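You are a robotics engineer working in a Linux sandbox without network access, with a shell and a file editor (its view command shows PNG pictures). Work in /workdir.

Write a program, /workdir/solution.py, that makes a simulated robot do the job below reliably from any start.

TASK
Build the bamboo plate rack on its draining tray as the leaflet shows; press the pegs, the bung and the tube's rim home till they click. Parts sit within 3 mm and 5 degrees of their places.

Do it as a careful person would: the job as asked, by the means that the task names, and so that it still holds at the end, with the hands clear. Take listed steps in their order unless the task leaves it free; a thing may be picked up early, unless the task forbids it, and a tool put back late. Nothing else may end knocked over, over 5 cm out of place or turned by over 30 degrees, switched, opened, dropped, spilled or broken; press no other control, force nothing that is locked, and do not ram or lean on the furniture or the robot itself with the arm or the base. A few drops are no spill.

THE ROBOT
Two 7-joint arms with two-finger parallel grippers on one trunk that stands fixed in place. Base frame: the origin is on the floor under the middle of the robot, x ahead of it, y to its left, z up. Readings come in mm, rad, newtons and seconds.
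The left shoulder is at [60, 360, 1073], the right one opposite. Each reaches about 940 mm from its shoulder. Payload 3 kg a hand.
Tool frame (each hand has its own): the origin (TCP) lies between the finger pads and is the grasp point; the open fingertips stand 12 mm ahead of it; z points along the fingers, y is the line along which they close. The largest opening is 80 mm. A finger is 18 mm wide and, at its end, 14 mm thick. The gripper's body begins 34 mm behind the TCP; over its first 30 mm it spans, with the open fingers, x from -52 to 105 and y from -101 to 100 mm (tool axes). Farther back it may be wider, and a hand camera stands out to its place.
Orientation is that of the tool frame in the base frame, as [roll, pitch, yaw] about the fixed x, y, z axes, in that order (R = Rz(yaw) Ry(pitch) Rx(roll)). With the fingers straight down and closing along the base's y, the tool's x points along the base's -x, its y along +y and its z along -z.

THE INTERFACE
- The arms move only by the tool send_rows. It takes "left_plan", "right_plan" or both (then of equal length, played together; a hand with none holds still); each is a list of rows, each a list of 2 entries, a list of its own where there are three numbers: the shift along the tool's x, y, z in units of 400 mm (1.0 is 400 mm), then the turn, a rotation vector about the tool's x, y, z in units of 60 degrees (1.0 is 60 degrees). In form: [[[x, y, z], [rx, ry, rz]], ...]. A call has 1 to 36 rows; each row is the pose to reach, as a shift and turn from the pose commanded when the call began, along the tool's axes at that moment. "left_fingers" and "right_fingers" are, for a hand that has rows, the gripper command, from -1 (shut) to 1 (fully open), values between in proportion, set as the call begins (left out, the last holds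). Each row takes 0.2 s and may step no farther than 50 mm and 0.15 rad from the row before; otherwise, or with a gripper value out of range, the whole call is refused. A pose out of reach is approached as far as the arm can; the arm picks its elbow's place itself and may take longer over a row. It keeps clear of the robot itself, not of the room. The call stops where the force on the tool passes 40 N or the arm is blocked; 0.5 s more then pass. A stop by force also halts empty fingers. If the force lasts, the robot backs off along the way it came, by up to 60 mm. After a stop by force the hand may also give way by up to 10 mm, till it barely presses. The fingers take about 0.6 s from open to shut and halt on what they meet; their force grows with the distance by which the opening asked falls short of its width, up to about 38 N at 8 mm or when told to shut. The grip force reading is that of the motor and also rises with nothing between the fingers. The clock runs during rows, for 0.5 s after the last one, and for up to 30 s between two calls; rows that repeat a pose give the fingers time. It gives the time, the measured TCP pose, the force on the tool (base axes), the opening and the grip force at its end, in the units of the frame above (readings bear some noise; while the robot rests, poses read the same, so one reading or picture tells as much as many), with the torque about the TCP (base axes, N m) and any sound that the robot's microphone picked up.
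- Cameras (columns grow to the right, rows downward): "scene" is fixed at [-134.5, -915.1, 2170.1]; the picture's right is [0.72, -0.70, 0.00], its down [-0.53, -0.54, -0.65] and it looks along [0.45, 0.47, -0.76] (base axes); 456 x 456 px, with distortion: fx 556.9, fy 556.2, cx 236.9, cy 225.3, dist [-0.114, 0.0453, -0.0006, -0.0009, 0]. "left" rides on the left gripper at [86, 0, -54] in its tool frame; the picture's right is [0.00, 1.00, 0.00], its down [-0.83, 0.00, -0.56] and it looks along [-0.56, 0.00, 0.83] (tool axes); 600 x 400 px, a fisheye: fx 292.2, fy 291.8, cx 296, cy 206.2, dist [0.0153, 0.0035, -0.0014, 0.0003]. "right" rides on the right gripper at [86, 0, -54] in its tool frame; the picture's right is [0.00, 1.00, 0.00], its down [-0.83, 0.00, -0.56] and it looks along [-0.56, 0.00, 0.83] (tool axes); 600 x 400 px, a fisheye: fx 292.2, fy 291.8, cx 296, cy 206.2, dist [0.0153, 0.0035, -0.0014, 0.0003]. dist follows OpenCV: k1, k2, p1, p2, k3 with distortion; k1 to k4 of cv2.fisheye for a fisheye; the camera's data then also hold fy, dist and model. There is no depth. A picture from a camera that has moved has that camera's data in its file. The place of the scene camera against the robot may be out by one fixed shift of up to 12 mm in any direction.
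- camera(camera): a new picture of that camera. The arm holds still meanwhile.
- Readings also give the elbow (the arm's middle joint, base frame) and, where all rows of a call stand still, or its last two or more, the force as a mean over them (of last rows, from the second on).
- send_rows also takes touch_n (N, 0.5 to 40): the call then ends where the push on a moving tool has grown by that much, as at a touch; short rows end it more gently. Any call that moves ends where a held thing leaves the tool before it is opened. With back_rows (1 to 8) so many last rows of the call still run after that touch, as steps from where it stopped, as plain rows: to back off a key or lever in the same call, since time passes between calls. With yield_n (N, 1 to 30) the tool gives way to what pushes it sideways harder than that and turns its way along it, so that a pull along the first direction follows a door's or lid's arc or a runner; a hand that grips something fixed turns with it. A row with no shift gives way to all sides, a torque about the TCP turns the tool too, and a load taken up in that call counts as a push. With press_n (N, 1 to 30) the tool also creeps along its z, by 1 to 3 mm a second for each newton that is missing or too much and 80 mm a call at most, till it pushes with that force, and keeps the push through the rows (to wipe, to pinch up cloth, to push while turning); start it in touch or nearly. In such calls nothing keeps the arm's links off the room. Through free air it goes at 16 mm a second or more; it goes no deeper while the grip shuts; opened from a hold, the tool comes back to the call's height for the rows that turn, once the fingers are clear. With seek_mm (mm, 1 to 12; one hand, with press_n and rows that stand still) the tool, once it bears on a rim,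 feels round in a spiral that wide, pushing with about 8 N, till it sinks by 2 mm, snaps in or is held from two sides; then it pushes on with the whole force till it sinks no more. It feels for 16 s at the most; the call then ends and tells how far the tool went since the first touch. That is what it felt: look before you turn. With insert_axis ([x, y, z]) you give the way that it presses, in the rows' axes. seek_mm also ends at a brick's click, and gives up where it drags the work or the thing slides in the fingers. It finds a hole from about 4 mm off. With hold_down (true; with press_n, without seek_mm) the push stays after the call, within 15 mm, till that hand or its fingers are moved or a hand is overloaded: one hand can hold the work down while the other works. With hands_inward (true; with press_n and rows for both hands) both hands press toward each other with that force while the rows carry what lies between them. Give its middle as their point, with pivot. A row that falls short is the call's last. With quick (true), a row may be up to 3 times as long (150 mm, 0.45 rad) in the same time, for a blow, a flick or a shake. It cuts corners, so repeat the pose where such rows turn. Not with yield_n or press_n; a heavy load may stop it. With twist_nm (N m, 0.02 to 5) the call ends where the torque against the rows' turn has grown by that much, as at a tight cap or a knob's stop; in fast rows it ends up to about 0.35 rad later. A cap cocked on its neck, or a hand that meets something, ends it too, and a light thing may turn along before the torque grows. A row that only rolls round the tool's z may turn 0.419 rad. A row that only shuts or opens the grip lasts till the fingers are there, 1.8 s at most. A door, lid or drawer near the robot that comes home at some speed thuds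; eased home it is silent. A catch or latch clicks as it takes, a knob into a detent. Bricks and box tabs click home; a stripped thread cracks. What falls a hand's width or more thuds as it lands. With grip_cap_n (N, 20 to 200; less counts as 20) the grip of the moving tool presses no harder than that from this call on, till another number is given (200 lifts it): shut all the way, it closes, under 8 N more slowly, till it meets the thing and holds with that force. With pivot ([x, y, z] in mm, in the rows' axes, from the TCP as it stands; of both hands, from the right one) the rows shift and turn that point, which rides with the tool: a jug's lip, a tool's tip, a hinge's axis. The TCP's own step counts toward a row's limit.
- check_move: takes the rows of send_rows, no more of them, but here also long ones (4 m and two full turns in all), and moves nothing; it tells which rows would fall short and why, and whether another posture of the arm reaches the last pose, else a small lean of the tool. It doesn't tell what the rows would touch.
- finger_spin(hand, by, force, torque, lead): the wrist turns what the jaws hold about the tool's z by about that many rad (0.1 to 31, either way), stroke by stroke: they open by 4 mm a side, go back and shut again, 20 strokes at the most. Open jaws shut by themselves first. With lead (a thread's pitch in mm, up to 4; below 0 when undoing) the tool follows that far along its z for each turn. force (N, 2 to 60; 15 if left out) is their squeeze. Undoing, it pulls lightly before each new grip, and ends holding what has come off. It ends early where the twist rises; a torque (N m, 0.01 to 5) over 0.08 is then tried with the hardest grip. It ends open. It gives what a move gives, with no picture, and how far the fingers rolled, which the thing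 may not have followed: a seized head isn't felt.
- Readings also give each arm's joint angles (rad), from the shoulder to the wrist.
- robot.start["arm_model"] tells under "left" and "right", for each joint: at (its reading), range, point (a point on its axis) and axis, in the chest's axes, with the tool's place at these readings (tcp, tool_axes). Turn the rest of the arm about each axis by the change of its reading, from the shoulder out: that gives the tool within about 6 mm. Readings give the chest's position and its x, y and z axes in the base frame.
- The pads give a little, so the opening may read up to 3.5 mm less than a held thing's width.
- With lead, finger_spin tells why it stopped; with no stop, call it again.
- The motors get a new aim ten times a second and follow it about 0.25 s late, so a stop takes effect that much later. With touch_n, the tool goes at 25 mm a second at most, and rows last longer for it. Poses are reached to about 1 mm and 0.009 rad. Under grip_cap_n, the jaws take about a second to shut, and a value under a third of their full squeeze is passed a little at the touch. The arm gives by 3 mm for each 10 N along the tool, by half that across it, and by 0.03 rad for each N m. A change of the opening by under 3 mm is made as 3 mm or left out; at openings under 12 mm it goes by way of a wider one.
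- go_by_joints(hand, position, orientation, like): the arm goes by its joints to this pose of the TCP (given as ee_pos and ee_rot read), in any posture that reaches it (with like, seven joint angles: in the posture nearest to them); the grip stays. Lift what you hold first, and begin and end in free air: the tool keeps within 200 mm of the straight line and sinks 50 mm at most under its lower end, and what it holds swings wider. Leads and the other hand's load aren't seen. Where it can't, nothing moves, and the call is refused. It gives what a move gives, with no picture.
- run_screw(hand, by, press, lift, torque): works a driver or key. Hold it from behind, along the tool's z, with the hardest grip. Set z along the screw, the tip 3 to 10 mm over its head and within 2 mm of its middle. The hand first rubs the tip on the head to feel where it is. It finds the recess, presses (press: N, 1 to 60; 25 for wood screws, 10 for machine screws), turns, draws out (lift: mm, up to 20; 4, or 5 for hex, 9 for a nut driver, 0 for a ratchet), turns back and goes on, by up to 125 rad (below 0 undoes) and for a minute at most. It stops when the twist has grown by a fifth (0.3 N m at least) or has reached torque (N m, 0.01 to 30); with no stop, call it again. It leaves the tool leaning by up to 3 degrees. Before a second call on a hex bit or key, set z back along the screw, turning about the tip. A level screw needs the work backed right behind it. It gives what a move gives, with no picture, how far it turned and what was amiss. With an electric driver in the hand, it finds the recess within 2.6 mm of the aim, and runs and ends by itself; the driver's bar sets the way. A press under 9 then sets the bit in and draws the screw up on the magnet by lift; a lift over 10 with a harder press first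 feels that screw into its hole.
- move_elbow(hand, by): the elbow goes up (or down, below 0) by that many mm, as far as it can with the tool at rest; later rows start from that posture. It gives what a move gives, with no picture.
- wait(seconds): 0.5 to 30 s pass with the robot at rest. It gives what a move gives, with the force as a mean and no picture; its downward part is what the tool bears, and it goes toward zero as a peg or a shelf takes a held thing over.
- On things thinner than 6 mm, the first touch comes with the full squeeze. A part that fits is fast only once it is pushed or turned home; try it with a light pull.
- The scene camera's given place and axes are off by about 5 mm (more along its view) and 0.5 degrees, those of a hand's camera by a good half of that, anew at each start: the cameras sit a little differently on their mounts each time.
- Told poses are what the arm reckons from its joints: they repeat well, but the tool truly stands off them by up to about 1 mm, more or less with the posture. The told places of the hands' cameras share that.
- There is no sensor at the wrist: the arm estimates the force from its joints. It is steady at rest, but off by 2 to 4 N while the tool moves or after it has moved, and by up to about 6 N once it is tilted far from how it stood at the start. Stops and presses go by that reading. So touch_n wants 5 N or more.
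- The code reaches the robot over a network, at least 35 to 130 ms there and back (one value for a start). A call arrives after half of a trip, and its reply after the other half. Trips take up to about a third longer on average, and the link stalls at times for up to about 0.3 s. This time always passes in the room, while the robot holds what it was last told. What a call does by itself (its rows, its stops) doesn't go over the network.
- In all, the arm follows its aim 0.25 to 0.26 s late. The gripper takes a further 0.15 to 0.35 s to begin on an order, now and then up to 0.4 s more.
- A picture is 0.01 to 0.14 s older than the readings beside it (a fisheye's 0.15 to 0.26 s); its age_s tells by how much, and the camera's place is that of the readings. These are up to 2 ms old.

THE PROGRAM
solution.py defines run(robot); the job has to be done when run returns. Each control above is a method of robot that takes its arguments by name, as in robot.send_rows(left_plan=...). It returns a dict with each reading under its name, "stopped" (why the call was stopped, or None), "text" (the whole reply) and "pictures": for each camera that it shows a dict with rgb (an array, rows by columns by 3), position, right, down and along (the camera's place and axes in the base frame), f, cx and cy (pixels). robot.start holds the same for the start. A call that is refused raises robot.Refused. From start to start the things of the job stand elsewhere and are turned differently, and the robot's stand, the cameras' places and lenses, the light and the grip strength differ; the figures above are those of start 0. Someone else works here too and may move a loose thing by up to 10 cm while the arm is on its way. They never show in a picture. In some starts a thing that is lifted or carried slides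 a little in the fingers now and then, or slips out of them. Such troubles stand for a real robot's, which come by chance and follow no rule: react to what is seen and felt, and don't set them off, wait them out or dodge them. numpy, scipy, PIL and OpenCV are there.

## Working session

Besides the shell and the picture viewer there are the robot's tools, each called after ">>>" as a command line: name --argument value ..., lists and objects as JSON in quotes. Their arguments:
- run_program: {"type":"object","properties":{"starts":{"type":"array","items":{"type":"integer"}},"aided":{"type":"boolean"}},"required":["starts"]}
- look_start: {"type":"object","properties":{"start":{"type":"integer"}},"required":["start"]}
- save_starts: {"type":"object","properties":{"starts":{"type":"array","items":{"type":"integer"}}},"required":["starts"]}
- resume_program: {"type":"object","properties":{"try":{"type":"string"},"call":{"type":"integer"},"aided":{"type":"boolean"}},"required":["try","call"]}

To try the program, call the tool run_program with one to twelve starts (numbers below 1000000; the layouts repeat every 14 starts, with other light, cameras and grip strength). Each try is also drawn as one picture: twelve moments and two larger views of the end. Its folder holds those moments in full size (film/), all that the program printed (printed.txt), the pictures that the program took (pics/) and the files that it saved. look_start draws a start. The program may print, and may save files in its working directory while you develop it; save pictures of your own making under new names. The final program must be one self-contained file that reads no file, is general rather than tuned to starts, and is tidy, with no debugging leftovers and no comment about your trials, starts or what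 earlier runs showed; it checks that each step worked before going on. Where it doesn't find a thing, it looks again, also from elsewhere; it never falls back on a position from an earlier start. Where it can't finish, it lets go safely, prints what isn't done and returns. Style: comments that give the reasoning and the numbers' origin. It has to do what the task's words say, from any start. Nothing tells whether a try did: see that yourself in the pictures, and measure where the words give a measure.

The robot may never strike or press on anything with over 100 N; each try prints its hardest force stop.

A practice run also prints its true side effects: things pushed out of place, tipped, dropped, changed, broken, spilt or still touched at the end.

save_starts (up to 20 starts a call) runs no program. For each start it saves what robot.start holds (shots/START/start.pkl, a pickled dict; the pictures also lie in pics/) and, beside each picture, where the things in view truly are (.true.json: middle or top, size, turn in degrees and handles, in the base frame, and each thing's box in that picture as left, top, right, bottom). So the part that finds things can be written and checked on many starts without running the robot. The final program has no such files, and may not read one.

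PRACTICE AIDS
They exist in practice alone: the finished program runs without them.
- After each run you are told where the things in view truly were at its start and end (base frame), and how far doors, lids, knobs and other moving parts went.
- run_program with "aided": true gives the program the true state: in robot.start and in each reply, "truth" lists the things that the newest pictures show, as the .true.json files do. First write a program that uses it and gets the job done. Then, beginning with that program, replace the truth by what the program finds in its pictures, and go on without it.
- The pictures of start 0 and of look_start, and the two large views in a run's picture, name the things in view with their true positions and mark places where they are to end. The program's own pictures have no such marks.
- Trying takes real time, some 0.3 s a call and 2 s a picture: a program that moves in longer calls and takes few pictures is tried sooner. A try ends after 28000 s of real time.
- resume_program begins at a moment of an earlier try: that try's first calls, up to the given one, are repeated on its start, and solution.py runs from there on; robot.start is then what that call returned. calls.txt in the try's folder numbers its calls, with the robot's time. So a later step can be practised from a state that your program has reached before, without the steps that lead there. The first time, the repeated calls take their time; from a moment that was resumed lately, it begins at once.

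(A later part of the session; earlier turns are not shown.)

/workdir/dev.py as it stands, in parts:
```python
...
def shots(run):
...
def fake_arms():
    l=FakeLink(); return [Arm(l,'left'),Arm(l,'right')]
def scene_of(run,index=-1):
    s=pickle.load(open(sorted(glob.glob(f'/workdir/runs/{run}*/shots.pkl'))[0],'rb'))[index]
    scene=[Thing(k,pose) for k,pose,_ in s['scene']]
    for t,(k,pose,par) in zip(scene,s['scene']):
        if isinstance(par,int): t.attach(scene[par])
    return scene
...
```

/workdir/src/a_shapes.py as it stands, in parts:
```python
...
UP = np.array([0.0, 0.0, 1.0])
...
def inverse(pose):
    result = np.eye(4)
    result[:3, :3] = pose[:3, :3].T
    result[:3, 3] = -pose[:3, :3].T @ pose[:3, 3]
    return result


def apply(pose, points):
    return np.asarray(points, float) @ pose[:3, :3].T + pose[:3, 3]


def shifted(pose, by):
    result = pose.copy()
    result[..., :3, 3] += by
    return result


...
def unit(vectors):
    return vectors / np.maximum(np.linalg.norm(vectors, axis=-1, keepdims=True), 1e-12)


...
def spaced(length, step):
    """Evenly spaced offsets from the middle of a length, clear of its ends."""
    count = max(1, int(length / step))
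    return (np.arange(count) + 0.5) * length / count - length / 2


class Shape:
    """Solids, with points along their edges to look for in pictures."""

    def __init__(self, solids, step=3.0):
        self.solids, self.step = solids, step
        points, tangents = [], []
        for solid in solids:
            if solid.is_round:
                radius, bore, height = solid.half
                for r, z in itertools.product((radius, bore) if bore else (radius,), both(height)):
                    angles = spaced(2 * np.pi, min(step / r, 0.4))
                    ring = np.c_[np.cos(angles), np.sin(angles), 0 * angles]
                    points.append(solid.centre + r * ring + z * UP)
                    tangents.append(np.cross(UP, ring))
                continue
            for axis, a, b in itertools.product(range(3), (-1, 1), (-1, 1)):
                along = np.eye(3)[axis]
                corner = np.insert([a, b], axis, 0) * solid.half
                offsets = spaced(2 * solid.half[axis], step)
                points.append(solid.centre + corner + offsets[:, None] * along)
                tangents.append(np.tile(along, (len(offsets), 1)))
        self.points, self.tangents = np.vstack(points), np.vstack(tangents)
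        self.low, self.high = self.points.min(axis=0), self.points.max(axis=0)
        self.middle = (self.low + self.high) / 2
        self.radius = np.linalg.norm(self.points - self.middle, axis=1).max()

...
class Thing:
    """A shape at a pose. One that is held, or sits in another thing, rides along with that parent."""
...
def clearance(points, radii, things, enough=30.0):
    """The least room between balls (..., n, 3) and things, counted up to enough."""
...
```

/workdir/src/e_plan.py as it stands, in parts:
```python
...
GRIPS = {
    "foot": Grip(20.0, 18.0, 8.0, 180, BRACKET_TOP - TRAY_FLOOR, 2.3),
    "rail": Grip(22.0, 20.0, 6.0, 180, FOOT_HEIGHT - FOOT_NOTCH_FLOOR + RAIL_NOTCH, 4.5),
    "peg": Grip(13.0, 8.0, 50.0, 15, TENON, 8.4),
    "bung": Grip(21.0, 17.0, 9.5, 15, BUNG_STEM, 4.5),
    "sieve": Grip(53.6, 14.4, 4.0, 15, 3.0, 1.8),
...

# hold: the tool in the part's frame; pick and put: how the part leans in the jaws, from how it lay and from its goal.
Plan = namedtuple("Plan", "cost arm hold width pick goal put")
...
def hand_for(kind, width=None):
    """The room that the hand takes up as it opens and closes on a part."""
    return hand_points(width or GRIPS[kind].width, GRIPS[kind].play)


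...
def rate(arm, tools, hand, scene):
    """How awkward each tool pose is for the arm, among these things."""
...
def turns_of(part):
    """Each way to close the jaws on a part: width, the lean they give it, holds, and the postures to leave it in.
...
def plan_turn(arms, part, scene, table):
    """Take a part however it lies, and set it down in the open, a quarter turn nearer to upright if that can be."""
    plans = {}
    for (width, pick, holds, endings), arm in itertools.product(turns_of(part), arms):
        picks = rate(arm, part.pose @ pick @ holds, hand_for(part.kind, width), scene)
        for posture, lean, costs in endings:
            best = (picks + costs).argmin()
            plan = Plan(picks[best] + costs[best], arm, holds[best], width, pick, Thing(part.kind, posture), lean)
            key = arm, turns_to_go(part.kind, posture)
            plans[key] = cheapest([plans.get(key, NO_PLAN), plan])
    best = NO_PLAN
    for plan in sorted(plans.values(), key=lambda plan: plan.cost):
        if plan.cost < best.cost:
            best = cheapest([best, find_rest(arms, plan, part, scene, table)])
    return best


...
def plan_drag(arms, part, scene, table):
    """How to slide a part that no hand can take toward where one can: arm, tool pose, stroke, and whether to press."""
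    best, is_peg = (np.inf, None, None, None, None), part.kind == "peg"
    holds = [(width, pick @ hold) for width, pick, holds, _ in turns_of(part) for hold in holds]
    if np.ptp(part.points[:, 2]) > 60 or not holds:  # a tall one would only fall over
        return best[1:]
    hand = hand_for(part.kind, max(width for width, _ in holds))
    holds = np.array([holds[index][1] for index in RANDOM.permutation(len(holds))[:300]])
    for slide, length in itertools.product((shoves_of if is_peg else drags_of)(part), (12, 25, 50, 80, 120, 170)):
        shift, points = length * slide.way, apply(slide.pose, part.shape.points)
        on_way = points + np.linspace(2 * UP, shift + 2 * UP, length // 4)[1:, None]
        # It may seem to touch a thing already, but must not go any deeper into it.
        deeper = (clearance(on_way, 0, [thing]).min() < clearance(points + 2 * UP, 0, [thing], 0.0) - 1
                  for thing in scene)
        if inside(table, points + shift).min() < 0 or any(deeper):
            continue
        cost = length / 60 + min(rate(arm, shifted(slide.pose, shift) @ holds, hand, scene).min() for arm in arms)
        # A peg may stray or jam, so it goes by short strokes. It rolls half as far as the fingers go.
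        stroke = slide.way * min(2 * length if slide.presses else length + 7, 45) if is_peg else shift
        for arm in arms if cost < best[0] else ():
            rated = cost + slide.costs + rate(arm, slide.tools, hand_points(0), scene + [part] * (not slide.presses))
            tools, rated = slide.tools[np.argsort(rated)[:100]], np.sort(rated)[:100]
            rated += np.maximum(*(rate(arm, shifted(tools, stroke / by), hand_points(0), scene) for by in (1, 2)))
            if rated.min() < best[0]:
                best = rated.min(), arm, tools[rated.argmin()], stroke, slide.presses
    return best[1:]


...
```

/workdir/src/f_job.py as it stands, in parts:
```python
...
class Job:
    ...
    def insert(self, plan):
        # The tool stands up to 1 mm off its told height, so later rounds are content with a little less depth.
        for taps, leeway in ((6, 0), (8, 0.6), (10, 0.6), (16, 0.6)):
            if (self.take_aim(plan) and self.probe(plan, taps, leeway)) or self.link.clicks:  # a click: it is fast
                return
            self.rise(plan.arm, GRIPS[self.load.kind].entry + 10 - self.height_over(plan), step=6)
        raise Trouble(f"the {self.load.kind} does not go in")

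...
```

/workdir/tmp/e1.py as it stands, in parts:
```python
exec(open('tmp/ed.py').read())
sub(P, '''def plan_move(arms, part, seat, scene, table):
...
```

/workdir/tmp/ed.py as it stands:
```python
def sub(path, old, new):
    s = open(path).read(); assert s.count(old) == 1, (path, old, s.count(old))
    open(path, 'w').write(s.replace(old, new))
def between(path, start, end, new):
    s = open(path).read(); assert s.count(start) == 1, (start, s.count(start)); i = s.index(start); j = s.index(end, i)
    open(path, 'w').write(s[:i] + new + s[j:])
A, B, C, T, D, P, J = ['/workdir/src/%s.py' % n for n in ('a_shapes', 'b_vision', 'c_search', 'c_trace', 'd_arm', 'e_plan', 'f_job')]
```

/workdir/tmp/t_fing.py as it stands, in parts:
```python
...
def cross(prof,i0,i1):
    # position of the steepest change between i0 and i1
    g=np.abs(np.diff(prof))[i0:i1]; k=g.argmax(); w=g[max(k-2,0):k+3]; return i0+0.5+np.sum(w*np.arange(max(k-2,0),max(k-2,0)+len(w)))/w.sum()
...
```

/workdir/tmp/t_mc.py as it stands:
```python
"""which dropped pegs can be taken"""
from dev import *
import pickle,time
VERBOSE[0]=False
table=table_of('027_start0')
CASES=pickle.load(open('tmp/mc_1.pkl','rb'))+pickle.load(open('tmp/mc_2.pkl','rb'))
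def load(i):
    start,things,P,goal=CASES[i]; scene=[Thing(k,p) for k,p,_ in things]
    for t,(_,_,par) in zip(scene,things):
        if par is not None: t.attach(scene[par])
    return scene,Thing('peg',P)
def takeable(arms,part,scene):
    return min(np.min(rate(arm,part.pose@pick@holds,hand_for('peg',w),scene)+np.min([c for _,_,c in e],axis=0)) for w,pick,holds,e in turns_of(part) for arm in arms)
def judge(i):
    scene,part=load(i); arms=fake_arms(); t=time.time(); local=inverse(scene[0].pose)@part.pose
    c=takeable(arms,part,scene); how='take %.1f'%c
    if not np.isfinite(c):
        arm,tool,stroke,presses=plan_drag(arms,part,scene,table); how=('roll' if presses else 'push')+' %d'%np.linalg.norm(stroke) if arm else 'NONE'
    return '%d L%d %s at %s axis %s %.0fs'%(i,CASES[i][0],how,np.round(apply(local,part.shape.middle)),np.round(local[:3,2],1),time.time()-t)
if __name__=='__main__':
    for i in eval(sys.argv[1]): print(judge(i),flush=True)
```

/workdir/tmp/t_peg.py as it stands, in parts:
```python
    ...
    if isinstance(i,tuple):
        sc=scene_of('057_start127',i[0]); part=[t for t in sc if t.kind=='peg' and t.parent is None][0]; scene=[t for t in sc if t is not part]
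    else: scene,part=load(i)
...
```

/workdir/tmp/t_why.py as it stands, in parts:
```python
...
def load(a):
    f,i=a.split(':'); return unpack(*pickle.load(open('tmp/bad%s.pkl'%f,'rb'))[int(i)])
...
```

```bash
cd /workdir; python3 - <<'EOF'
s=open('tmp/t_peg.py').read()
s=s.replace("sc=scene_of('057_start127',i[0]);","sc=scene_of('057_start127',[x['number'] for x in pickle.load(open('runs/057_start127/shots.pkl','rb'))].index(i[0]));")
open('tmp/t_peg.py','w').write(s)
EOF
timeout 560 ./py tmp/t_peg.py "[(198,),(215,),(230,),2,3,4,5,7,16,17,22,34,35,36]"; sed -n 1,199p src/d_arm.py
```

```text
(198,) [ 86. -11.  39.] [0. 0. 1.] (13, 0):0.0 (13, 5):0.0 22s
(215,) [118.  13.  10.] [-0.8  0.6  0. ] (13, 0):inf (13, 5):inf (9, 0):inf (9, 5):inf 5s
(230,) [117.  10.  10.] [-0.8  0.6  0. ] (13, 0):inf (13, 5):0.6 (9, 0):inf (9, 5):inf 5s
2 [ 92. -34.  10.] [ 0.5 -0.9  0. ] (13, 0):inf (13, 5):inf (9, 0):inf (9, 5):inf 6s
3 [  2. -70.  10.] [-0.9 -0.3  0. ] (13, 0):inf (13, 5):inf (9, 0):inf (9, 5):inf 7s
4 [13. 13. 21.] [-0.9  0.2 -0.3] (13, 0):inf (13, 5):inf (9, 0):5.0 (9, 5):3.1 8s
5 [177.   9.   6.] [-0.  1.  0.] (13, 0):inf (13, 5):inf (9, 0):inf (9, 5):inf 4s
7 [86.  2. 10.] [-0.1  1.   0. ] (13, 0):inf (13, 5):inf (9, 0):inf (9, 5):inf 6s
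16 [179.  53.   6.] [-0.  1.  0.] (13, 0):inf (13, 5):inf (9, 0):inf (9, 5):inf 5s
17 [174.  69.   6.] [0. 1. 0.] (13, 0):inf (13, 5):inf (9, 0):inf (9, 5):inf 5s
22 [176.  17.   6.] [ 0.2 -1.  -0. ] (13, 0):inf (13, 5):inf (9, 0):inf (9, 5):inf 5s
34 [87. -2. 10.] [ 0.1 -1.   0. ] (13, 0):inf (13, 5):inf (9, 0):inf (9, 5):inf 6s
35 [192.  30.   6.] [-0.2 -1.   0. ] (13, 0):inf (13, 5):inf (9, 0):inf (9, 5):inf 6s
36 [188.  25.   6.] [-0.3 -0.9 -0. ] (13, 0):inf (13, 5):inf (9, 0):inf (9, 5):inf 5s


# ----------------------------------------------------------------------------
# The arms: reach, the room that a hand takes up, and moves.
# ----------------------------------------------------------------------------

FINGERS_DOWN = pose_of(pitch=180.0)
# Link lengths from arm_model: upper arm, forearm, and the wrist's offsets across and along the tool.
UPPER_ARM, FOREARM, WRIST_ACROSS, WRIST_ALONG = 326.6, 392.7, 88.0, 207.0
LEAST_SPAN = 290.0  # from the shoulder to the wrist; the elbow meets its end at 200, and swings aside before that
WRIST_RADIUS = 62.0  # of the balls that cover the wrist and the forearm
TABLE_REACH = 850.0  # from under a shoulder: about so far can a small part be taken off the table, however it lies
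FULL_OPENING = 80.0


class Trouble(Exception):
    """A step did not work. It may name a thing that is to be looked for because of it."""

    def __init__(self, what, thing=None):
        super().__init__(what)
        self.thing = thing


def tool_pose(position, yaw, tilt=0.0, roll=0.0):
    """At yaw 0 the camera is on the robot's side of the fingers; tilt above 0 raises the camera."""
    return pose_of(position, yaw, tilt, roll) @ FINGERS_DOWN


@functools.cache
def hand_points(gap, play=0.0):
    """Points on the hand (tool frame), measured in pictures by the other hand; the fingers may open by play more."""
    def block(xs, ys, zs, step):
        axes = [np.linspace(*ends, int(np.ceil(abs(ends[1] - ends[0]) / step)) + 1) for ends in (xs, ys, zs)]
        return np.stack(np.meshgrid(*axes), axis=-1).reshape(-1, 3)

    # The body's front, the box on its back, and the camera.
    parts = [block(both(19), both(92), (-34, -34), 12), block(both(26), both(102), (-48, -48), 14),
             block((-52, -28), both(16), (-43, -88), 16), block((80, 112), both(14), (-66, -78), 12),
             block((88, 100), both(14), (-47, -47), 10)]
    for sign in (-1, 1):
        parts.append(block((sign * 26, sign * 26), both(100), (-64, -100), 18))
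        parts.append(block((sign * 31, sign * 31), both(95), (-122, -122), 18))
        inner, outer = gap / 2, (gap + play) / 2
        for half, ys, zs, step in ((9, (0, 14), (-6, 4), 10), (9, (0, 14), (12, 12), 3),
                                   (9.5, (10, 20), (-18, -18), 8), (10, (8, 26), (-29, -29), 10)):
            parts.append(block(both(half), (sign * (inner + ys[0]), sign * (outer + ys[1])), zs, step))
    return np.vstack(parts)


class Arm:
    def __init__(self, link, side):
        self.link, self.side = link, side
        self.sign = 1 if side == "left" else -1
        model, start = link.robot.start["arm_model"][side], link.robot.start
        self.shoulder = np.array(start["chest position"]) + np.array(model["point"][0]) @ np.array(start["chest axes"])
        self.mount, self.last_picture = Mount(), None
        self.aim = self.tool  # the commanded pose, which rows start from
        self.failures = []  # tool poses at which taking or placing the present part did not work
        self.fell_short = False

    def reading(self, name):
        return self.link.reply[f"{self.side}_{name}"]

    @property
    def tool(self):
        roll, pitch, yaw = np.degrees(self.reading("ee_rot"))
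        return pose_of(self.reading("ee_pos"), yaw, pitch, roll)

    pose = tool  # a held thing rides on the tool

    @property
    def gap(self):
        return self.reading("finger_gap")

    @contextlib.contextmanager
    def trying(self, tool):
        """Remember this tool pose as a failure, unless all goes well."""
        self.failures.append(tool)
        yield tool
        self.failures.pop()

    def posture(self, tools):
        """Reach to spare (mm), wrist bend and roll to spare (degrees), and balls that cover the wrist.

        The arm is taken to lie in the plane of the shoulder and the tool's axis, where it reaches farthest.
        """
        axis, offset = tools[..., :3, 2], tools[..., :3, 3] - self.shoulder
        along = np.sum(offset * axis, axis=-1, keepdims=True)
        outward = unit(offset - along * axis)
        across = np.sum(offset * outward, axis=-1, keepdims=True)
        span = np.hypot(along - WRIST_ALONG, across - WRIST_ACROSS)
        at_wrist = np.arccos(np.clip((span ** 2 + FOREARM ** 2 - UPPER_ARM ** 2) / (2 * span * FOREARM), -1, 1))
        # The forearm's axis passes 12 degrees off the line from the elbow to the wrist.
        bend = np.arctan2(across - WRIST_ACROSS, along - WRIST_ALONG) - at_wrist - np.radians(12)
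        roll = np.degrees(np.arctan2(np.sum(outward * tools[..., :3, 1], axis=-1),
                                     -np.sum(outward * tools[..., :3, 0], axis=-1)))
        # The last joint turns from -119 to 209 degrees (mirrored on the left); the one before bends to -33.
        roll_spare = 164 - np.abs(wrapped(self.sign * roll - 45))
        tip, forearm = tools[..., :3, 3], np.cos(bend) * axis + np.sin(bend) * outward
        wrist, hinge = tip - WRIST_ALONG * axis - WRIST_ACROSS * outward, np.cross(axis, outward)
        balls = np.stack([tip - 140 * axis, tip - WRIST_ALONG * axis, wrist - 50 * hinge, wrist + 50 * hinge,
                          wrist - 90 * forearm, wrist - 180 * forearm], axis=-2)
        return (UPPER_ARM + FOREARM - span)[..., 0], np.degrees(bend[..., 0]) + 33, roll_spare, balls

    def heading(self, point):
        """The direction from the shoulder to a point, seen from above."""
        return np.degrees(np.arctan2(point[1] - self.shoulder[1], point[0] - self.shoulder[0]))

    def angles(self, tool):
        """Yaw, tilt and roll, the yaw counted the way that the wrist can turn."""
        angles = Rotation.from_matrix((tool @ FINGERS_DOWN)[:3, :3]).as_euler("ZYX", degrees=True)
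        middle = self.heading(tool[:3, 3]) - self.sign * 45
        angles[0] = middle + wrapped(angles[0] - middle)
        return angles

    def within_reach(self, tool, spare=12.0):
        """The pose, drawn toward the shoulder or pushed from it as far as reach, elbow and wrist demand."""
        inward = unit((self.shoulder - tool[:3, 3]) * [1, 1, 0])
        for _ in range(100):
            reach, bend, _, _ = self.posture(tool)
            if spare <= reach <= UPPER_ARM + FOREARM - LEAST_SPAN and bend >= 6:
                break
            tool = shifted(tool, 2 * inward if reach < spare else -2 * inward)
        return tool

    def line(self, start, end, step=40.0):
        """Poses on a straight way, close enough for rows."""
        first, last = (np.r_[tool[:3, 3], self.angles(tool)] for tool in (start, end))
        count = max(1, int(np.ceil(max(np.linalg.norm((last - first)[:3]) / step,
                                       np.linalg.norm((last - first)[3:]) / 7.5))))
        return [tool_pose(values[:3], *values[3:]) for values in np.linspace(first, last, count + 1)[1:]]

    def through(self, poses, step):
        return [tool for pair in zip(poses, poses[1:]) for tool in self.line(*pair, step)]

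    def rows(self, way):
        """Poses as rows: shifts in units of 400 mm and turns in units of 60 degrees, in the tool's axes."""
        twists = [to_twist(inverse(self.aim) @ tool) for tool in way]
        return [[list(twist[:3] / 400), list(twist[3:] / (np.pi / 3))] for twist in twists]

    def follow(self, way, opening=None, settle=0, **options):
        """Send the poses, 20 a call so that no call turns by half a turn; returns why it stopped, if it did."""
        way = list(way) + [way[-1]] * settle
        if opening is not None:
            options[f"{self.side}_fingers"] = float(np.clip(2 * opening / FULL_OPENING - 1, -1, 1))
        for first in range(0, len(way), 20):
            part = way[first:first + 20]
            step = to_twist(inverse(self.aim) @ part[0])
            if np.linalg.norm(step[:3]) > 49 or np.linalg.norm(step[3:]) > 0.148:
                self.fell_short = True
                return "the arm fell short of its way"
            stopped = self.link.call("send_rows", **{f"{self.side}_plan": self.rows(part)}, **options)["stopped"]
            # The commanded pose is never told. Readings scatter about it by 0.3 mm, so they only nudge
            # its estimate, unless a stop or a press has put it somewhere else.
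            miss = to_twist(inverse(part[-1]) @ self.tool)
            near = not stopped and np.linalg.norm(miss[:3]) < 1.5 and np.linalg.norm(miss[3:]) < 0.012
            self.aim = part[-1] @ from_twist(0.3 * miss) if near else self.tool
            if stopped:
                return stopped
        return None

    def set_fingers(self, opening):
        return self.follow([self.aim], opening, settle=4)

    @property
    def twisted(self):
        """Whether the upper arm or the forearm has rolled so far out of the arm's plane that joints meet their ends."""
        joints = self.reading("joint angles")
        return self.fell_short or abs(joints[2]) > 0.8 or abs(joints[4]) > 2.4

    def untwist(self, tool):
        """By the joints to the posture in that plane, for a tool that points down at yaw 0 in free air."""
        heading = float(-self.sign * np.radians(self.heading(tool[:3, 3])))
        self.link.call("go_by_joints", hand=self.side, position=list(tool[:3, 3]), orientation=[np.pi, 0, np.pi],
                       like=[heading, 0.3, 0, 1.9, 0, 1.0, heading])
        self.aim, self.fell_short = self.tool, False

    def picture(self):
        data = self.link.call("camera", camera=self.side)["pictures"][self.side]
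        self.last_picture = Picture(data, self.tool, self.gap, self.mount)
        return self.last_picture


class Link:
    """The robot, with its latest readings."""

    def __init__(self, robot):
        self.robot, self.reply = robot, dict(robot.start)
        self.clicks = 0

    def call(self, name, **arguments):
        try:
            reply = getattr(self.robot, name)(**arguments)
        except self.robot.Refused as refusal:
            raise Trouble(f"{name} was refused ({refusal})") from refusal
        self.reply.update(reply)
        self.clicks += sum(line.startswith("heard") and ("snap" in line or "click" in line)
                           for line in reply["text"].splitlines())
        return reply
```

```bash
cd /workdir; cat > tmp/e2.py <<'EOF'
exec(open('tmp/ed.py').read())
between(P, '    plans = {}\n    for (width, pick, holds, endings), arm', '            key = arm, turns_to_go', '''    # Beside a wall, one finger may come down right against the part, and push it off as the jaws close.
    # It passes 2 mm clear; only a peg, being round, rolls out from under a finger that overlaps it by 1 mm.
    plans, aside = {}, GRIPS[part.kind].play / 2 + (1 if part.kind == "peg" else -2)
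    for (width, lean_by, holds, endings), arm, side in itertools.product(turns_of(part), arms, (0, -1, 1)):
        pose = part.pose @ lean_by
        pose = shifted(pose, side * aside * unit((pose @ holds[0])[:3, 1] * [1, 1, 0]))
        picks = rate(arm, pose @ holds, hand_for(part.kind, width), scene) + 2 * abs(side)
        for posture, lean, costs in endings:
            best = (picks + costs).argmin()
            plan = Plan(picks[best] + costs[best], arm, holds[best], width, inverse(part.pose) @ pose,
                        Thing(part.kind, posture), lean)
''')
sub(P, "clearance(points + 2 * UP, 0, [thing], 0.0) - 1", "clearance(part.points + 2 * UP, 0, [thing], 0.0) - 1")
sub(P, "# hold: the tool in the part's frame; pick and put: how the part leans in the jaws, from how it lay and from its goal.",
 "# hold: the tool in the part's frame; pick and put: the part's pose in the jaws, from how it lay and from its goal.")
EOF
python3 tmp/e2.py; cat > tmp/t_p2.py <<'EOF'
import sys; sys.path.insert(0,'/workdir/tmp')
from t_mc import *
for i in eval(sys.argv[1]):
    if isinstance(i,tuple):
        sh=pickle.load(open('runs/057_start127/shots.pkl','rb'))
        sc=scene_of('057_start127',max(k for k,x in enumerate(sh) if x['number']==i[0])); part=[t for t in sc if t.kind=='peg' and t.parent is None][0]; scene=[t for t in sc if t is not part]
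    else: scene,part=load(i)
    arms=fake_arms(); t=time.time(); local=inverse(scene[0].pose)@part.pose
    plan=plan_turn(arms,part,scene,table); how='take %.1f off %.1f'%(plan.cost,np.linalg.norm(plan.pick[:3,3])) if plan.arm else None
    if not how:
        arm,tool,stroke,presses=plan_drag(arms,part,scene,table); how=('roll' if presses else 'push')+' %s'%(scene[0].pose[:3,:3].T@stroke).round()[:2] if arm else 'NONE'
    print(i,how,np.round(apply(local,part.shape.middle)),np.round(local[:3,2],1),'%.0fs'%(time.time()-t),flush=True)
EOF
(timeout 570 ./py tmp/t_p2.py "[(198,),(215,),(230,),2,3,4,5,7,16,17,22,34,35,36]" > tmp/r1.txt 2>&1 &); timeout 570 ./py tmp/t_p2.py "[38,44,45,49,51,59,63,65,73,76,77,81,82,83,84]"; sleep 5; cat tmp/r1.txt
```

```text
38 push [ -2. -45.] [183.  13.   6.] [-0.2 -1.  -0. ] 15s
44 NONE [243.  52.  22.] [-0.1  1.  -0. ] 34s
45 push [  4. -45.] [176.  -1.   7.] [-0.1  1.   0. ] 19s
49 NONE [291.  38.   7.] [ 0.1  1.  -0. ] 19s
51 take 10.5 off 5.0 [  69. -113.    6.] [ 1.  -0.1  0. ] 7s
59 NONE [274. 193.  15.] [ 0.8  0.6 -0.2] 11s
63 NONE [  1. -64.  11.] [ 1. -0.  0.] 18s
65 take 19.3 off 5.0 [111.  -6.  10.] [-1.   0.3  0. ] 12s
73 push [ 5. 18.] [188. -37.   6.] [-0.4 -0.9  0. ] 19s
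76 take 9.8 off 5.0 [ 56. -85.  10.] [ 1. -0.  0.] 7s
77 take 14.9 off 5.0 [179. -86.   6.] [-0.7 -0.8 -0. ] 9s
81 push [18.  7.] [  4. 284.   6.] [ 0.9  0.3 -0. ] 16s
82 NONE [-82. 226.   6.] [-0.1  1.   0. ] 13s
83 take 18.1 off 5.0 [-55. 166.   6.] [ 0.2  1.  -0. ] 4s
84 NONE [-66. 300.  21.] [-0.9  0.3  0. ] 12s
(198,) push [11. 15.] [107.  -2.  10.] [-0.8  0.6  0. ] 13s
(215,) push [10. 16.] [106.  -6.  10.] [-0.8  0.6  0. ] 12s
(230,) take 20.6 off 5.0 [111.  -2.  10.] [-0.9  0.4  0. ] 15s
2 NONE [ 92. -34.  10.] [ 0.5 -0.9  0. ] 19s
3 NONE [  2. -70.  10.] [-0.9 -0.3  0. ] 15s
4 take 17.3 off 5.0 [13. 13. 21.] [-0.9  0.2 -0.3] 16s
5 push [  0. -45.] [177.   9.   6.] [-0.  1.  0.] 18s
7 NONE [86.  2. 10.] [-0.1  1.   0. ] 16s
16 push [-7. 44.] [179.  53.   6.] [-0.  1.  0.] 16s
17 push [-5. 45.] [174.  69.   6.] [0. 1. 0.] 13s
22 push [  2. -45.] [176.  17.   6.] [ 0.2 -1.  -0. ] 11s
34 push [-3. 45.] [87. -2. 10.] [ 0.1 -1.   0. ] 11s
35 push [ -6. -45.] [192.  30.   6.] [-0.2 -1.   0. ] 11s
36 push [ -5. -45.] [188.  25.   6.] [-0.3 -0.9 -0. ] 11s
```

```bash
cd /workdir; grep -n "\.points" src/*.py | cut -c1-170
```

```text
src/a_shapes.py:153:        self.points, self.tangents = np.vstack(points), np.vstack(tangents)
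src/a_shapes.py:154:        self.low, self.high = self.points.min(axis=0), self.points.max(axis=0)
src/a_shapes.py:156:        self.radius = np.linalg.norm(self.points - self.middle, axis=1).max()
src/a_shapes.py:160:        points, tangents = [self.points], [self.tangents]
src/a_shapes.py:284:        return apply(self.pose, self.shape.points)
src/a_shapes.py:297:    return raised(pose, on - apply(pose, SHAPES[kind].points)[:, 2].min())
src/c_search.py:125:    pixels = picture.project(thing.middle + 0.75 * (thing.points - thing.middle))
src/c_search.py:133:    return cv2.convexHull(np.float32(thing.points[:, :2]))[:, 0]
src/c_search.py:138:    standing = [other for other in scene if other.points[:, 2].min() < TABLE_Z + 1]
src/c_search.py:139:    return (clearance(np.vstack([thing.points, thing.middle]), 0, scene) < -depth
src/c_trace.py:41:        self.points = np.stack(np.meshgrid(*axes, indexing="ij"), axis=-1)
src/c_trace.py:42:        total, count = np.zeros((2, *self.points.shape[:3]), np.float32)
src/c_trace.py:45:            for index, points in enumerate(self.points):
src/c_trace.py:65:        middles = self.points.reshape(-1, 3)[RANDOM.choice(blurred.size, count, p=blurred / blurred.sum(dtype=float))]
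src/c_trace.py:80:        near = np.linalg.norm(self.points - middles[best], axis=-1) < self.shape.radius + 5
src/c_trace.py:81:        apart = distance_to(Thing(self.kind, pose), self.points[near]) >= 5
src/e_plan.py:87:    points = SHAPES[kind].points
src/e_plan.py:233:    frame, half = laid(kind, closing), np.ptp(SHAPES[kind].points @ AXES[kind]) / 2
src/e_plan.py:256:        squat = kind not in BARS + ("peg",) and np.ptp(apply(pose, shape.points)[:, 2]) < 25
src/e_plan.py:269:        width = np.ptp(part.shape.points @ closing) if kind in BARS else GRIPS[kind].width
src/e_plan.py:376:    points = part.points
src/e_plan.py:407:    if np.ptp(part.points[:, 2]) > 60 or not holds:  # a tall one would only fall over
src/e_plan.py:412:        shift, points = length * slide.way, apply(slide.pose, part.shape.points)
src/e_plan.py:415:        deeper = (clearance(on_way, 0, [thing]).min() < clearance(part.points + 2 * UP, 0, [thing], 0.0) - 1
src/e_plan.py:463:        if (cost >= best[0] or inside(table, on_way[-1].points).min() < 5
src/f_job.py:27:    return np.abs(distance_to(seat, part.points) - distance_to(part, part.points)).max()
src/f_job.py:64:            world = np.hstack([world, apply_all(lowest, self.load.shape.points[::4])])
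src/f_job.py:335:        off = np.linalg.norm(apply(seen, part.shape.points) - part.shape.points, axis=1).max()
src/f_job.py:592:        points = np.vstack([part.points, seat.points])
```

```bash
cd /workdir; cat > tmp/e3.py <<'EOF'
exec(open('tmp/ed.py').read())
sub(A, '''    """Solids, with points along their edges to look for in pictures."""''', '''    """Solids, with points along their edges to look for in pictures, and more on their flanks to keep clear of."""''')
sub(A, "        points, tangents = [], []\n        for solid in solids:", "        points, tangents, flanks = [], [], []\n        for solid in solids:")
sub(A, '''                    tangents.append(np.cross(UP, ring))
''', '''                    tangents.append(np.cross(UP, ring))
                    if r == radius and z > 15:
                        flanks += [solid.centre + r * ring[::2] + level * UP for level in spaced(2 * z, 6)]
''')
sub(A, '''        self.points, self.tangents = np.vstack(points), np.vstack(tangents)
''', '''        self.edges, self.tangents, self.points = np.vstack(points), np.vstack(tangents), np.vstack(points + flanks)
''')
sub(A, "points, tangents = [self.points], [self.tangents]", "points, tangents = [self.edges], [self.tangents]")
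EOF
python3 tmp/e3.py; sed -n 100,172p src/c_search.py; sed -n 20,178p src/c_trace.py
```

```text
def find_leaflet(pictures):
    """The leaflet stands behind the work: a long white edge with green in front of it."""
    area = ((820.0, 1180.0), AREA[1])
    band = flat_grid(5, 225)
    ends = np.vstack([flat_grid(5, 8) + [8, sign * 240] for sign in (-1, 1)] * 12)
    view = top_view(pictures, "white", 6, area)
    places = best_places(view, band + [14, 0], np.vstack([band - [8, 0], ends]), np.arange(-30, 31, 2), area, 1)
    score, x, y, yaw = places[0]
    return Thing("leaflet", pose_of((x, y, TABLE_Z), yaw)) if score > 0.35 else None


# For each kind: its colour, the height of the cut that is matched, and the angle after which that cut repeats.
SEARCH = {"tray": ("grey", 11.0, 180), "tube": ("wood", 100.0, 0), "holder": ("wood", 13.0, 180),
          "rail": ("wood", 19.0, 180), "foot": ("wood", 14.0, 180), "bung": ("orange", 16.0, 0),
          "rim": ("white", 10.5, 180), "sieve": ("grey", 7.0, 0)}


def nearest_pictures(pictures, thing, count=3):
    showing = [picture for picture in pictures for pixel in [picture.project(thing.middle)]
               if picture.shows(pixel, margin=10) and sample(colour_masks(picture)["seen"], [[pixel]]) > 0.99]
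    return sorted(showing, key=lambda picture: np.linalg.norm(picture.eye - thing.middle))[:count]


def is_gone(picture, thing, scene):
    """Whether the picture shows the bare table in much of the place of a wooden thing near by."""
    pixels = picture.project(thing.middle + 0.75 * (thing.points - thing.middle))
    own, rest = (cast(picture.eye, picture.rays(pixels), solids_of(things))[0]
                 for things in ([thing], [picture.hand] + [other for other in scene if other is not thing]))
    shown = picture.shows(pixels) & (own < np.minimum(rest, 350))
    return shown.mean() > 0.2 and sample(colour_masks(picture)["green"], [pixels[shown]]).mean() > 0.4


def footprint(thing):
    return cv2.convexHull(np.float32(thing.points[:, :2]))[:, 0]


def overlaps(thing, scene, depth=3.0):
    """Whether a thing on the table would lie that deep in another one; hollow things count as filled."""
    standing = [other for other in scene if other.points[:, 2].min() < TABLE_Z + 1]
    return (clearance(np.vstack([thing.points, thing.middle]), 0, scene) < -depth
            or any(inside(footprint(other), thing.middle) > 0 for other in standing))


def search(pictures, thing, scene, table=None, candidates=6):
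    """Move a thing, with what sits in it, to where the pictures show it on the table; tells whether they do."""
    colour, height, period = SEARCH[thing.kind]
    others = [other for other in scene if thing not in other.lineage()]
    within, around = outline_points(Thing(thing.kind, np.eye(4)))
    view = top_view(pictures, colour, height, AREA)
    if thing.kind == "tube":  # only the tube is wood both low down and this high up
        view = np.minimum(view, top_view(pictures, colour, 50.0, AREA))
    yaws = np.arange(0, max(period, 1), np.clip(150 / thing.shape.radius, 2, 6))
    before, found = thing.pose, []
    for score, x, y, yaw in best_places(view, within, around, yaws, AREA, 60):
        # The holder looks the same from both ends, so it is taken to be turned as little as possible.
        yaw = yaw_of(before) + wrapped(yaw - yaw_of(before), 180)
        for turn in (0, 180) if thing.kind == "tray" else (0,):
            thing.pose = pose_of((x, y, TABLE_Z), yaw + turn)
            views = nearest_pictures(pictures, thing)
            if (score < 0.15 or len(found) >= candidates or not views or overlaps(thing, others)
                    or table is not None and inside(table, thing.middle) < -10):
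                continue
            # The cameras may not be calibrated yet, so each picture is given some play for the check.
            play = [Unknown(view.sway, 1.5, 0.4, np.eye(4)) for view in views]
            fit(views, [lying_flat(thing)] + play, scene, reaches=(12, 6, 3))
            share, total = agreement(views, thing, scene, within=1.5, plain_only=thing.kind != "tray")
            found.append((share * (total > 8), thing.pose))
            for unknown in play:
                unknown.undo()
    share, pose = max(found, key=lambda entry: entry[0], default=(0, None))
    note("search", thing.kind, [entry[0] for entry in found])
    thing.pose = pose if share > 0.45 else before
    return share > 0.45
    ground = picture.eye + rays * ((TABLE_Z - picture.eye[2]) / np.minimum(rays[..., 2:], -1e-3))
    look[(look == TABLE) & (inside(table, ground) < 8)] = UNKNOWN
    explained = ndimage.binary_dilation(np.isin(MATERIAL[look], MAY_LOOK[colour] + (UNKNOWN,)), iterations=2)
    # On its own colour, a part shows only by shading where the known surface should be even.
    depth = np.minimum(distance, 2000.0)
    even = ((ndimage.maximum_filter(look, 5) == ndimage.minimum_filter(look, 5)) & (look != UNKNOWN)
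            & (ndimage.maximum_filter(np.abs(ndimage.laplace(depth)), 3) < 2))
    shading = ramp(ndimage.morphological_gradient(picture.looks[::2, ::2, 0], 3), 0.06, 0.2) * even
    share = masks[colour][::2, ::2]
    score = np.where(explained, np.maximum(share, shading) * (1 + shading), 2 * share) - 1
    return score.astype(np.float32), depth.astype(np.float32)


class Trace:
    """The evidence for a part in each cell of the space over an area, up to 150 mm high."""

    def __init__(self, pictures, kind, scene, table, area):
        self.kind, self.shape = kind, SHAPES[kind]
        limits = np.array([*area, (TABLE_Z, TABLE_Z + 150)])
        self.corner, self.cell = limits[:, 0], np.cbrt(np.prod(np.diff(limits)) / 1e6)  # a million cells
        axes = [np.arange(low + self.cell / 2, high, self.cell, dtype=np.float32) for low, high in limits]
        self.points = np.stack(np.meshgrid(*axes, indexing="ij"), axis=-1)
        total, count = np.zeros((2, *self.points.shape[:3]), np.float32)
        for picture in pictures:
            score, depth = evidence(picture, COLOURS.get(kind, "wood"), scene, table)
            for index, points in enumerate(self.points):
                pixels = picture.project(points)
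                shown = (picture.shows(pixels) & (sample(picture.masks["seen"], pixels) > 0.99)
                         & (np.linalg.norm(points - picture.eye, axis=-1) < sample(depth, pixels / 2) + 3))
                total[index] += shown * sample(score, pixels / 2)
                count[index] += shown
        self.grid = total / np.maximum(count, 3)
        body = RANDOM.uniform(self.shape.low, self.shape.high, (4000, 3))
        depth = distance_to(Thing(kind, np.eye(4)), body)
        self.body = body[(-3 < depth) & (depth < -0.5)][:200] - self.shape.middle

    def scores(self, middles, turns):
        points = self.body @ turns.as_matrix().transpose(0, 2, 1) + middles[:, None]
        cells = np.floor((points - self.corner) / self.cell).astype(int) + 1
        cells = np.clip(cells, 0, np.add(self.grid.shape, 1))
        return np.pad(self.grid, 1, constant_values=-1)[tuple(cells.transpose(2, 0, 1))].mean(axis=1)

    def take_best(self, count=3000):
        """The best score and pose, by breeding from the best of many; that place is then struck out."""
        blurred = ndimage.uniform_filter(np.maximum(self.grid, 0) ** 3, max(2, int(8 / self.cell))).ravel().clip(1e-9)
        middles = self.points.reshape(-1, 3)[RANDOM.choice(blurred.size, count, p=blurred / blurred.sum(dtype=float))]
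        # Most things come to rest standing or lying, a few leaning.
        leans = RANDOM.choice([0, 30], count, p=[0.7, 0.3]) * RANDOM.normal(size=count)
        pitches = RANDOM.choice([0, 90], count) + leans
        turns = Rotation.from_euler("ZY", np.c_[RANDOM.uniform(0, 360, count), pitches], degrees=True)
        scores = self.scores(middles, turns)
        for spread in np.geomspace(0.3 * self.shape.radius + 2, 1.0, 12):
            best = np.argsort(-scores)[:count // 15]
            parents = np.resize(best, count)
            sizes = spread * RANDOM.random((count, 1)) * (np.arange(count) >= len(best))[:, None]
            middles = middles[parents] + sizes * RANDOM.normal(size=(count, 3))
            turns = Rotation.from_rotvec(sizes / self.shape.radius * RANDOM.normal(size=(count, 3))) * turns[parents]
            scores = self.scores(middles, turns)
        best = scores.argmax()
        pose = from_twist(np.r_[middles[best], turns[best].as_rotvec()]) @ pose_of(-self.shape.middle)
        near = np.linalg.norm(self.points - middles[best], axis=-1) < self.shape.radius + 5
        apart = distance_to(Thing(self.kind, pose), self.points[near]) >= 5
        self.grid[near] = np.minimum(self.grid[near], apart)
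        return scores[best], pose


def ends_of(kind):
    """The turns that put either end up, for parts whose edges tell one end from the other."""
    return (0,) if kind in ("tube", "sieve") else (0, 180)


def end_over_end(kind, angle=180):
    return turned(np.eye(4), pose_of(pitch=angle), SHAPES[kind].middle)


def vote_on_top(picture, sieve, scene):
    """Above 0 if a picture bears out which of the sieve's faces is its top, the one in which holes show."""
    facing = unit(picture.eye - sieve.middle) @ sieve.pose[:3, 2]
    points = apply(sieve.pose, np.insert(flat_grid(14, 14), 2, SIEVE_HEIGHT * (facing > 0), axis=1))
    pixels, others = picture.project(points), [picture.hand] + [thing for thing in scene if thing is not sieve]
    behind = cast(picture.eye, picture.rays(pixels), solids_of(others))[0]
    shown = picture.shows(pixels) & (behind > np.linalg.norm(points - picture.eye, axis=1))
    if not shown.any():
        return 0.0
    # The holes make the brightness flicker by 5 to 12 per cent; on the underside the grain makes it less than 1.
    bright = picture.looks[..., 0]
    flicker = np.median(np.abs(sample(bright - cv2.GaussianBlur(bright, (0, 0), 2.5), [pixels[shown]])))
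    return facing ** 3 * shown.mean() * np.log(flicker / 0.025 + 0.1)


def seems_upended(pictures, part, scene, before):
    """Whether a part whose edges are alike at both ends has been fitted the wrong way round."""
    if part.kind == "tube":  # nothing shows it; but a tube that tips over or rolls leaves its lower end nearest
        return part.pose[:3, 2] @ (part.middle - before[:3, 3]) < 0
    return part.kind == "sieve" and sum(vote_on_top(picture, part, scene) for picture in pictures) < 0


def alike_poses(kind, pose):
    """The poses that fill much the same space: a bar's rolls, either end up, and the turns of the rim's bar."""
    shape = SHAPES[kind]
    axis, middle = pose[:3, :3] @ AXES[kind], apply(pose, shape.middle)
    axis *= np.copysign(1, axis[2])
    heading, slope = np.degrees(np.arctan2(axis[1], axis[0])), np.degrees(np.arcsin(min(axis[2], 1)))
    if kind in BARS:
        turns = [pose_of(pitch=-slope, roll=roll) for roll in range(0, 360, 30)]
    else:
        turns = [pose_of(pitch=90 - slope + flip) @ pose_of(yaw=yaw)
                 for flip in ends_of(kind) for yaw in (range(0, 180, 30) if kind == "rim" else (0,))]
    poses = [pose_of(middle, heading) @ turn @ pose_of(-shape.middle) for turn in turns]
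    # Views from above hardly tell how a disc leans: by 20 degrees on the tray's wall, by 25 on the socket, or not.
    if kind == "sieve":
        poses += [rested(kind, pose_of(middle, yaw, lean) @ pose_of(-shape.middle), TABLE_Z + floor)
                  for yaw in range(0, 360, 45) for lean, floor in ((20, 0), (25, TRAY_FLOOR))]
        poses += [rested(kind, pose_of(middle), TABLE_Z + floor) for floor in (TRAY_FLOOR, SOCKET_TOP)]
    return poses


def squared(thing):
    """The thing's pose, turned the least way to stand or lie level."""
    up = thing.pose[2, :3]
    sides = np.vstack([np.eye(3), -np.eye(3)] if thing.kind in BARS else [UP, -UP, unit(up * [1, 1, 0])])
    side = thing.pose[:3, :3] @ sides[(sides @ up).argmax()]
    turn = Rotation.align_vectors([UP], [side])[0].as_rotvec()
    return turned(thing.pose, from_twist(np.r_[0, 0, 0, turn]), thing.middle)


def locate(pictures, part, scene, table, centre):
    """Move a part to where the pictures show it within 180 mm of centre; tells whether they do."""
    def free():
        return [Unknown(part, 4.0, 8.0, pose_of(part.middle))] + [swaying(picture) for picture in pictures]

    def level():
        return [lying_flat(part, 4.0, 8.0)] + [swaying(picture) for picture in pictures]

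    others, before = [thing for thing in scene if part not in thing.lineage()], part.pose
    trace = Trace(pictures, part.kind, others, table, centre[:2, None] + np.array(both(180.0)))
    for _ in range(4):
        score, pose = trace.take_best()
        note("   trace", part.kind, score, apply(pose, part.shape.middle), pose[:3, :3] @ AXES[part.kind])
        if score < 0.05:
            break
        # A peg's shadow is as wide as the peg, and can draw the trace that far aside.
        searches = [(9, 5, 3)] + [(18, 9, 5, 3)] * (part.kind == "peg")
        guesses = [Guess(alike, free, reaches, 0) for alike in alike_poses(part.kind, pose) for reaches in searches]
        best_fit(pictures, part, scene, guesses, plain_only=False)
        # Where it fits as well lying level on the table, the tray's floor or the holder, that gives its height better.
        floor = max(FLOORS.get(thing.kind, 0) * (inside(footprint(thing), part.middle) > 0) for thing in others)
        ends = [squared(part) @ end_over_end(part.kind, flip) for flip in ends_of(part.kind)]
        guesses = [Guess(rested(part.kind, end, TABLE_Z + floor), level, (4, 3), 0) for end in ends]
        guesses += [Guess(part.pose, free, (3,), 0.06), Guess(before, level, (4, 3), -0.02)]
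        share = best_fit(pictures, part, scene, guesses, plain_only=False)
        # A few edges fit almost anywhere; even a half-hidden peg shows more than 60 in four pictures.
        if share > 0.45 and agreement(pictures, part, scene, plain_only=False)[1] > 20:
            if seems_upended(pictures, part, scene, before):
                part.pose = part.pose @ end_over_end(part.kind)
            note("   votes", [vote_on_top(picture, part, scene) for picture in pictures if part.kind == "sieve"])
            return True
    part.pose = before
    return False
```

```bash
cd /workdir; (timeout 570 ./py tmp/t_p2.py "[(198,),(215,),(230,),2,3,4,5,7,16,17,22,34,35,36]" > tmp/r1.txt 2>&1 &); timeout 570 ./py tmp/t_p2.py "[38,44,45,49,59,63,73,81,82,84]"; sleep 25; cat tmp/r1.txt
```

```text
38 push [ -2. -45.] [183.  13.   6.] [-0.2 -1.  -0. ] 12s
44 NONE [243.  52.  22.] [-0.1  1.  -0. ] 21s
45 push [  4. -45.] [176.  -1.   7.] [-0.1  1.   0. ] 12s
49 NONE [291.  38.   7.] [ 0.1  1.  -0. ] 13s
59 NONE [274. 193.  15.] [ 0.8  0.6 -0.2] 7s
63 NONE [  1. -64.  11.] [ 1. -0.  0.] 11s
73 push [ 5. 18.] [188. -37.   6.] [-0.4 -0.9  0. ] 15s
81 push [18.  7.] [  4. 284.   6.] [ 0.9  0.3 -0. ] 15s
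82 NONE [-82. 226.   6.] [-0.1  1.   0. ] 14s
84 NONE [-66. 300.  21.] [-0.9  0.3  0. ] 26s
(198,) NONE [107.  -2.  10.] [-0.8  0.6  0. ] 9s
(215,) NONE [106.  -6.  10.] [-0.8  0.6  0. ] 9s
(230,) take 20.6 off 5.0 [111.  -2.  10.] [-0.9  0.4  0. ] 8s
2 NONE [ 92. -34.  10.] [ 0.5 -0.9  0. ] 12s
3 NONE [  2. -70.  10.] [-0.9 -0.3  0. ] 10s
4 take 17.3 off 5.0 [13. 13. 21.] [-0.9  0.2 -0.3] 11s
5 push [  0. -45.] [177.   9.   6.] [-0.  1.  0.] 13s
7 NONE [86.  2. 10.] [-0.1  1.   0. ] 10s
16 push [-7. 44.] [179.  53.   6.] [-0.  1.  0.] 11s
17 push [-5. 45.] [174.  69.   6.] [0. 1. 0.] 12s
22 push [  2. -45.] [176.  17.   6.] [ 0.2 -1.  -0. ] 11s
34 NONE [87. -2. 10.] [ 0.1 -1.   0. ] 12s
35 push [ -6. -45.] [192.  30.   6.] [-0.2 -1.   0. ] 11s
36 push [ -5. -45.] [188.  25.   6.] [-0.3 -0.9 -0. ] 8s
```

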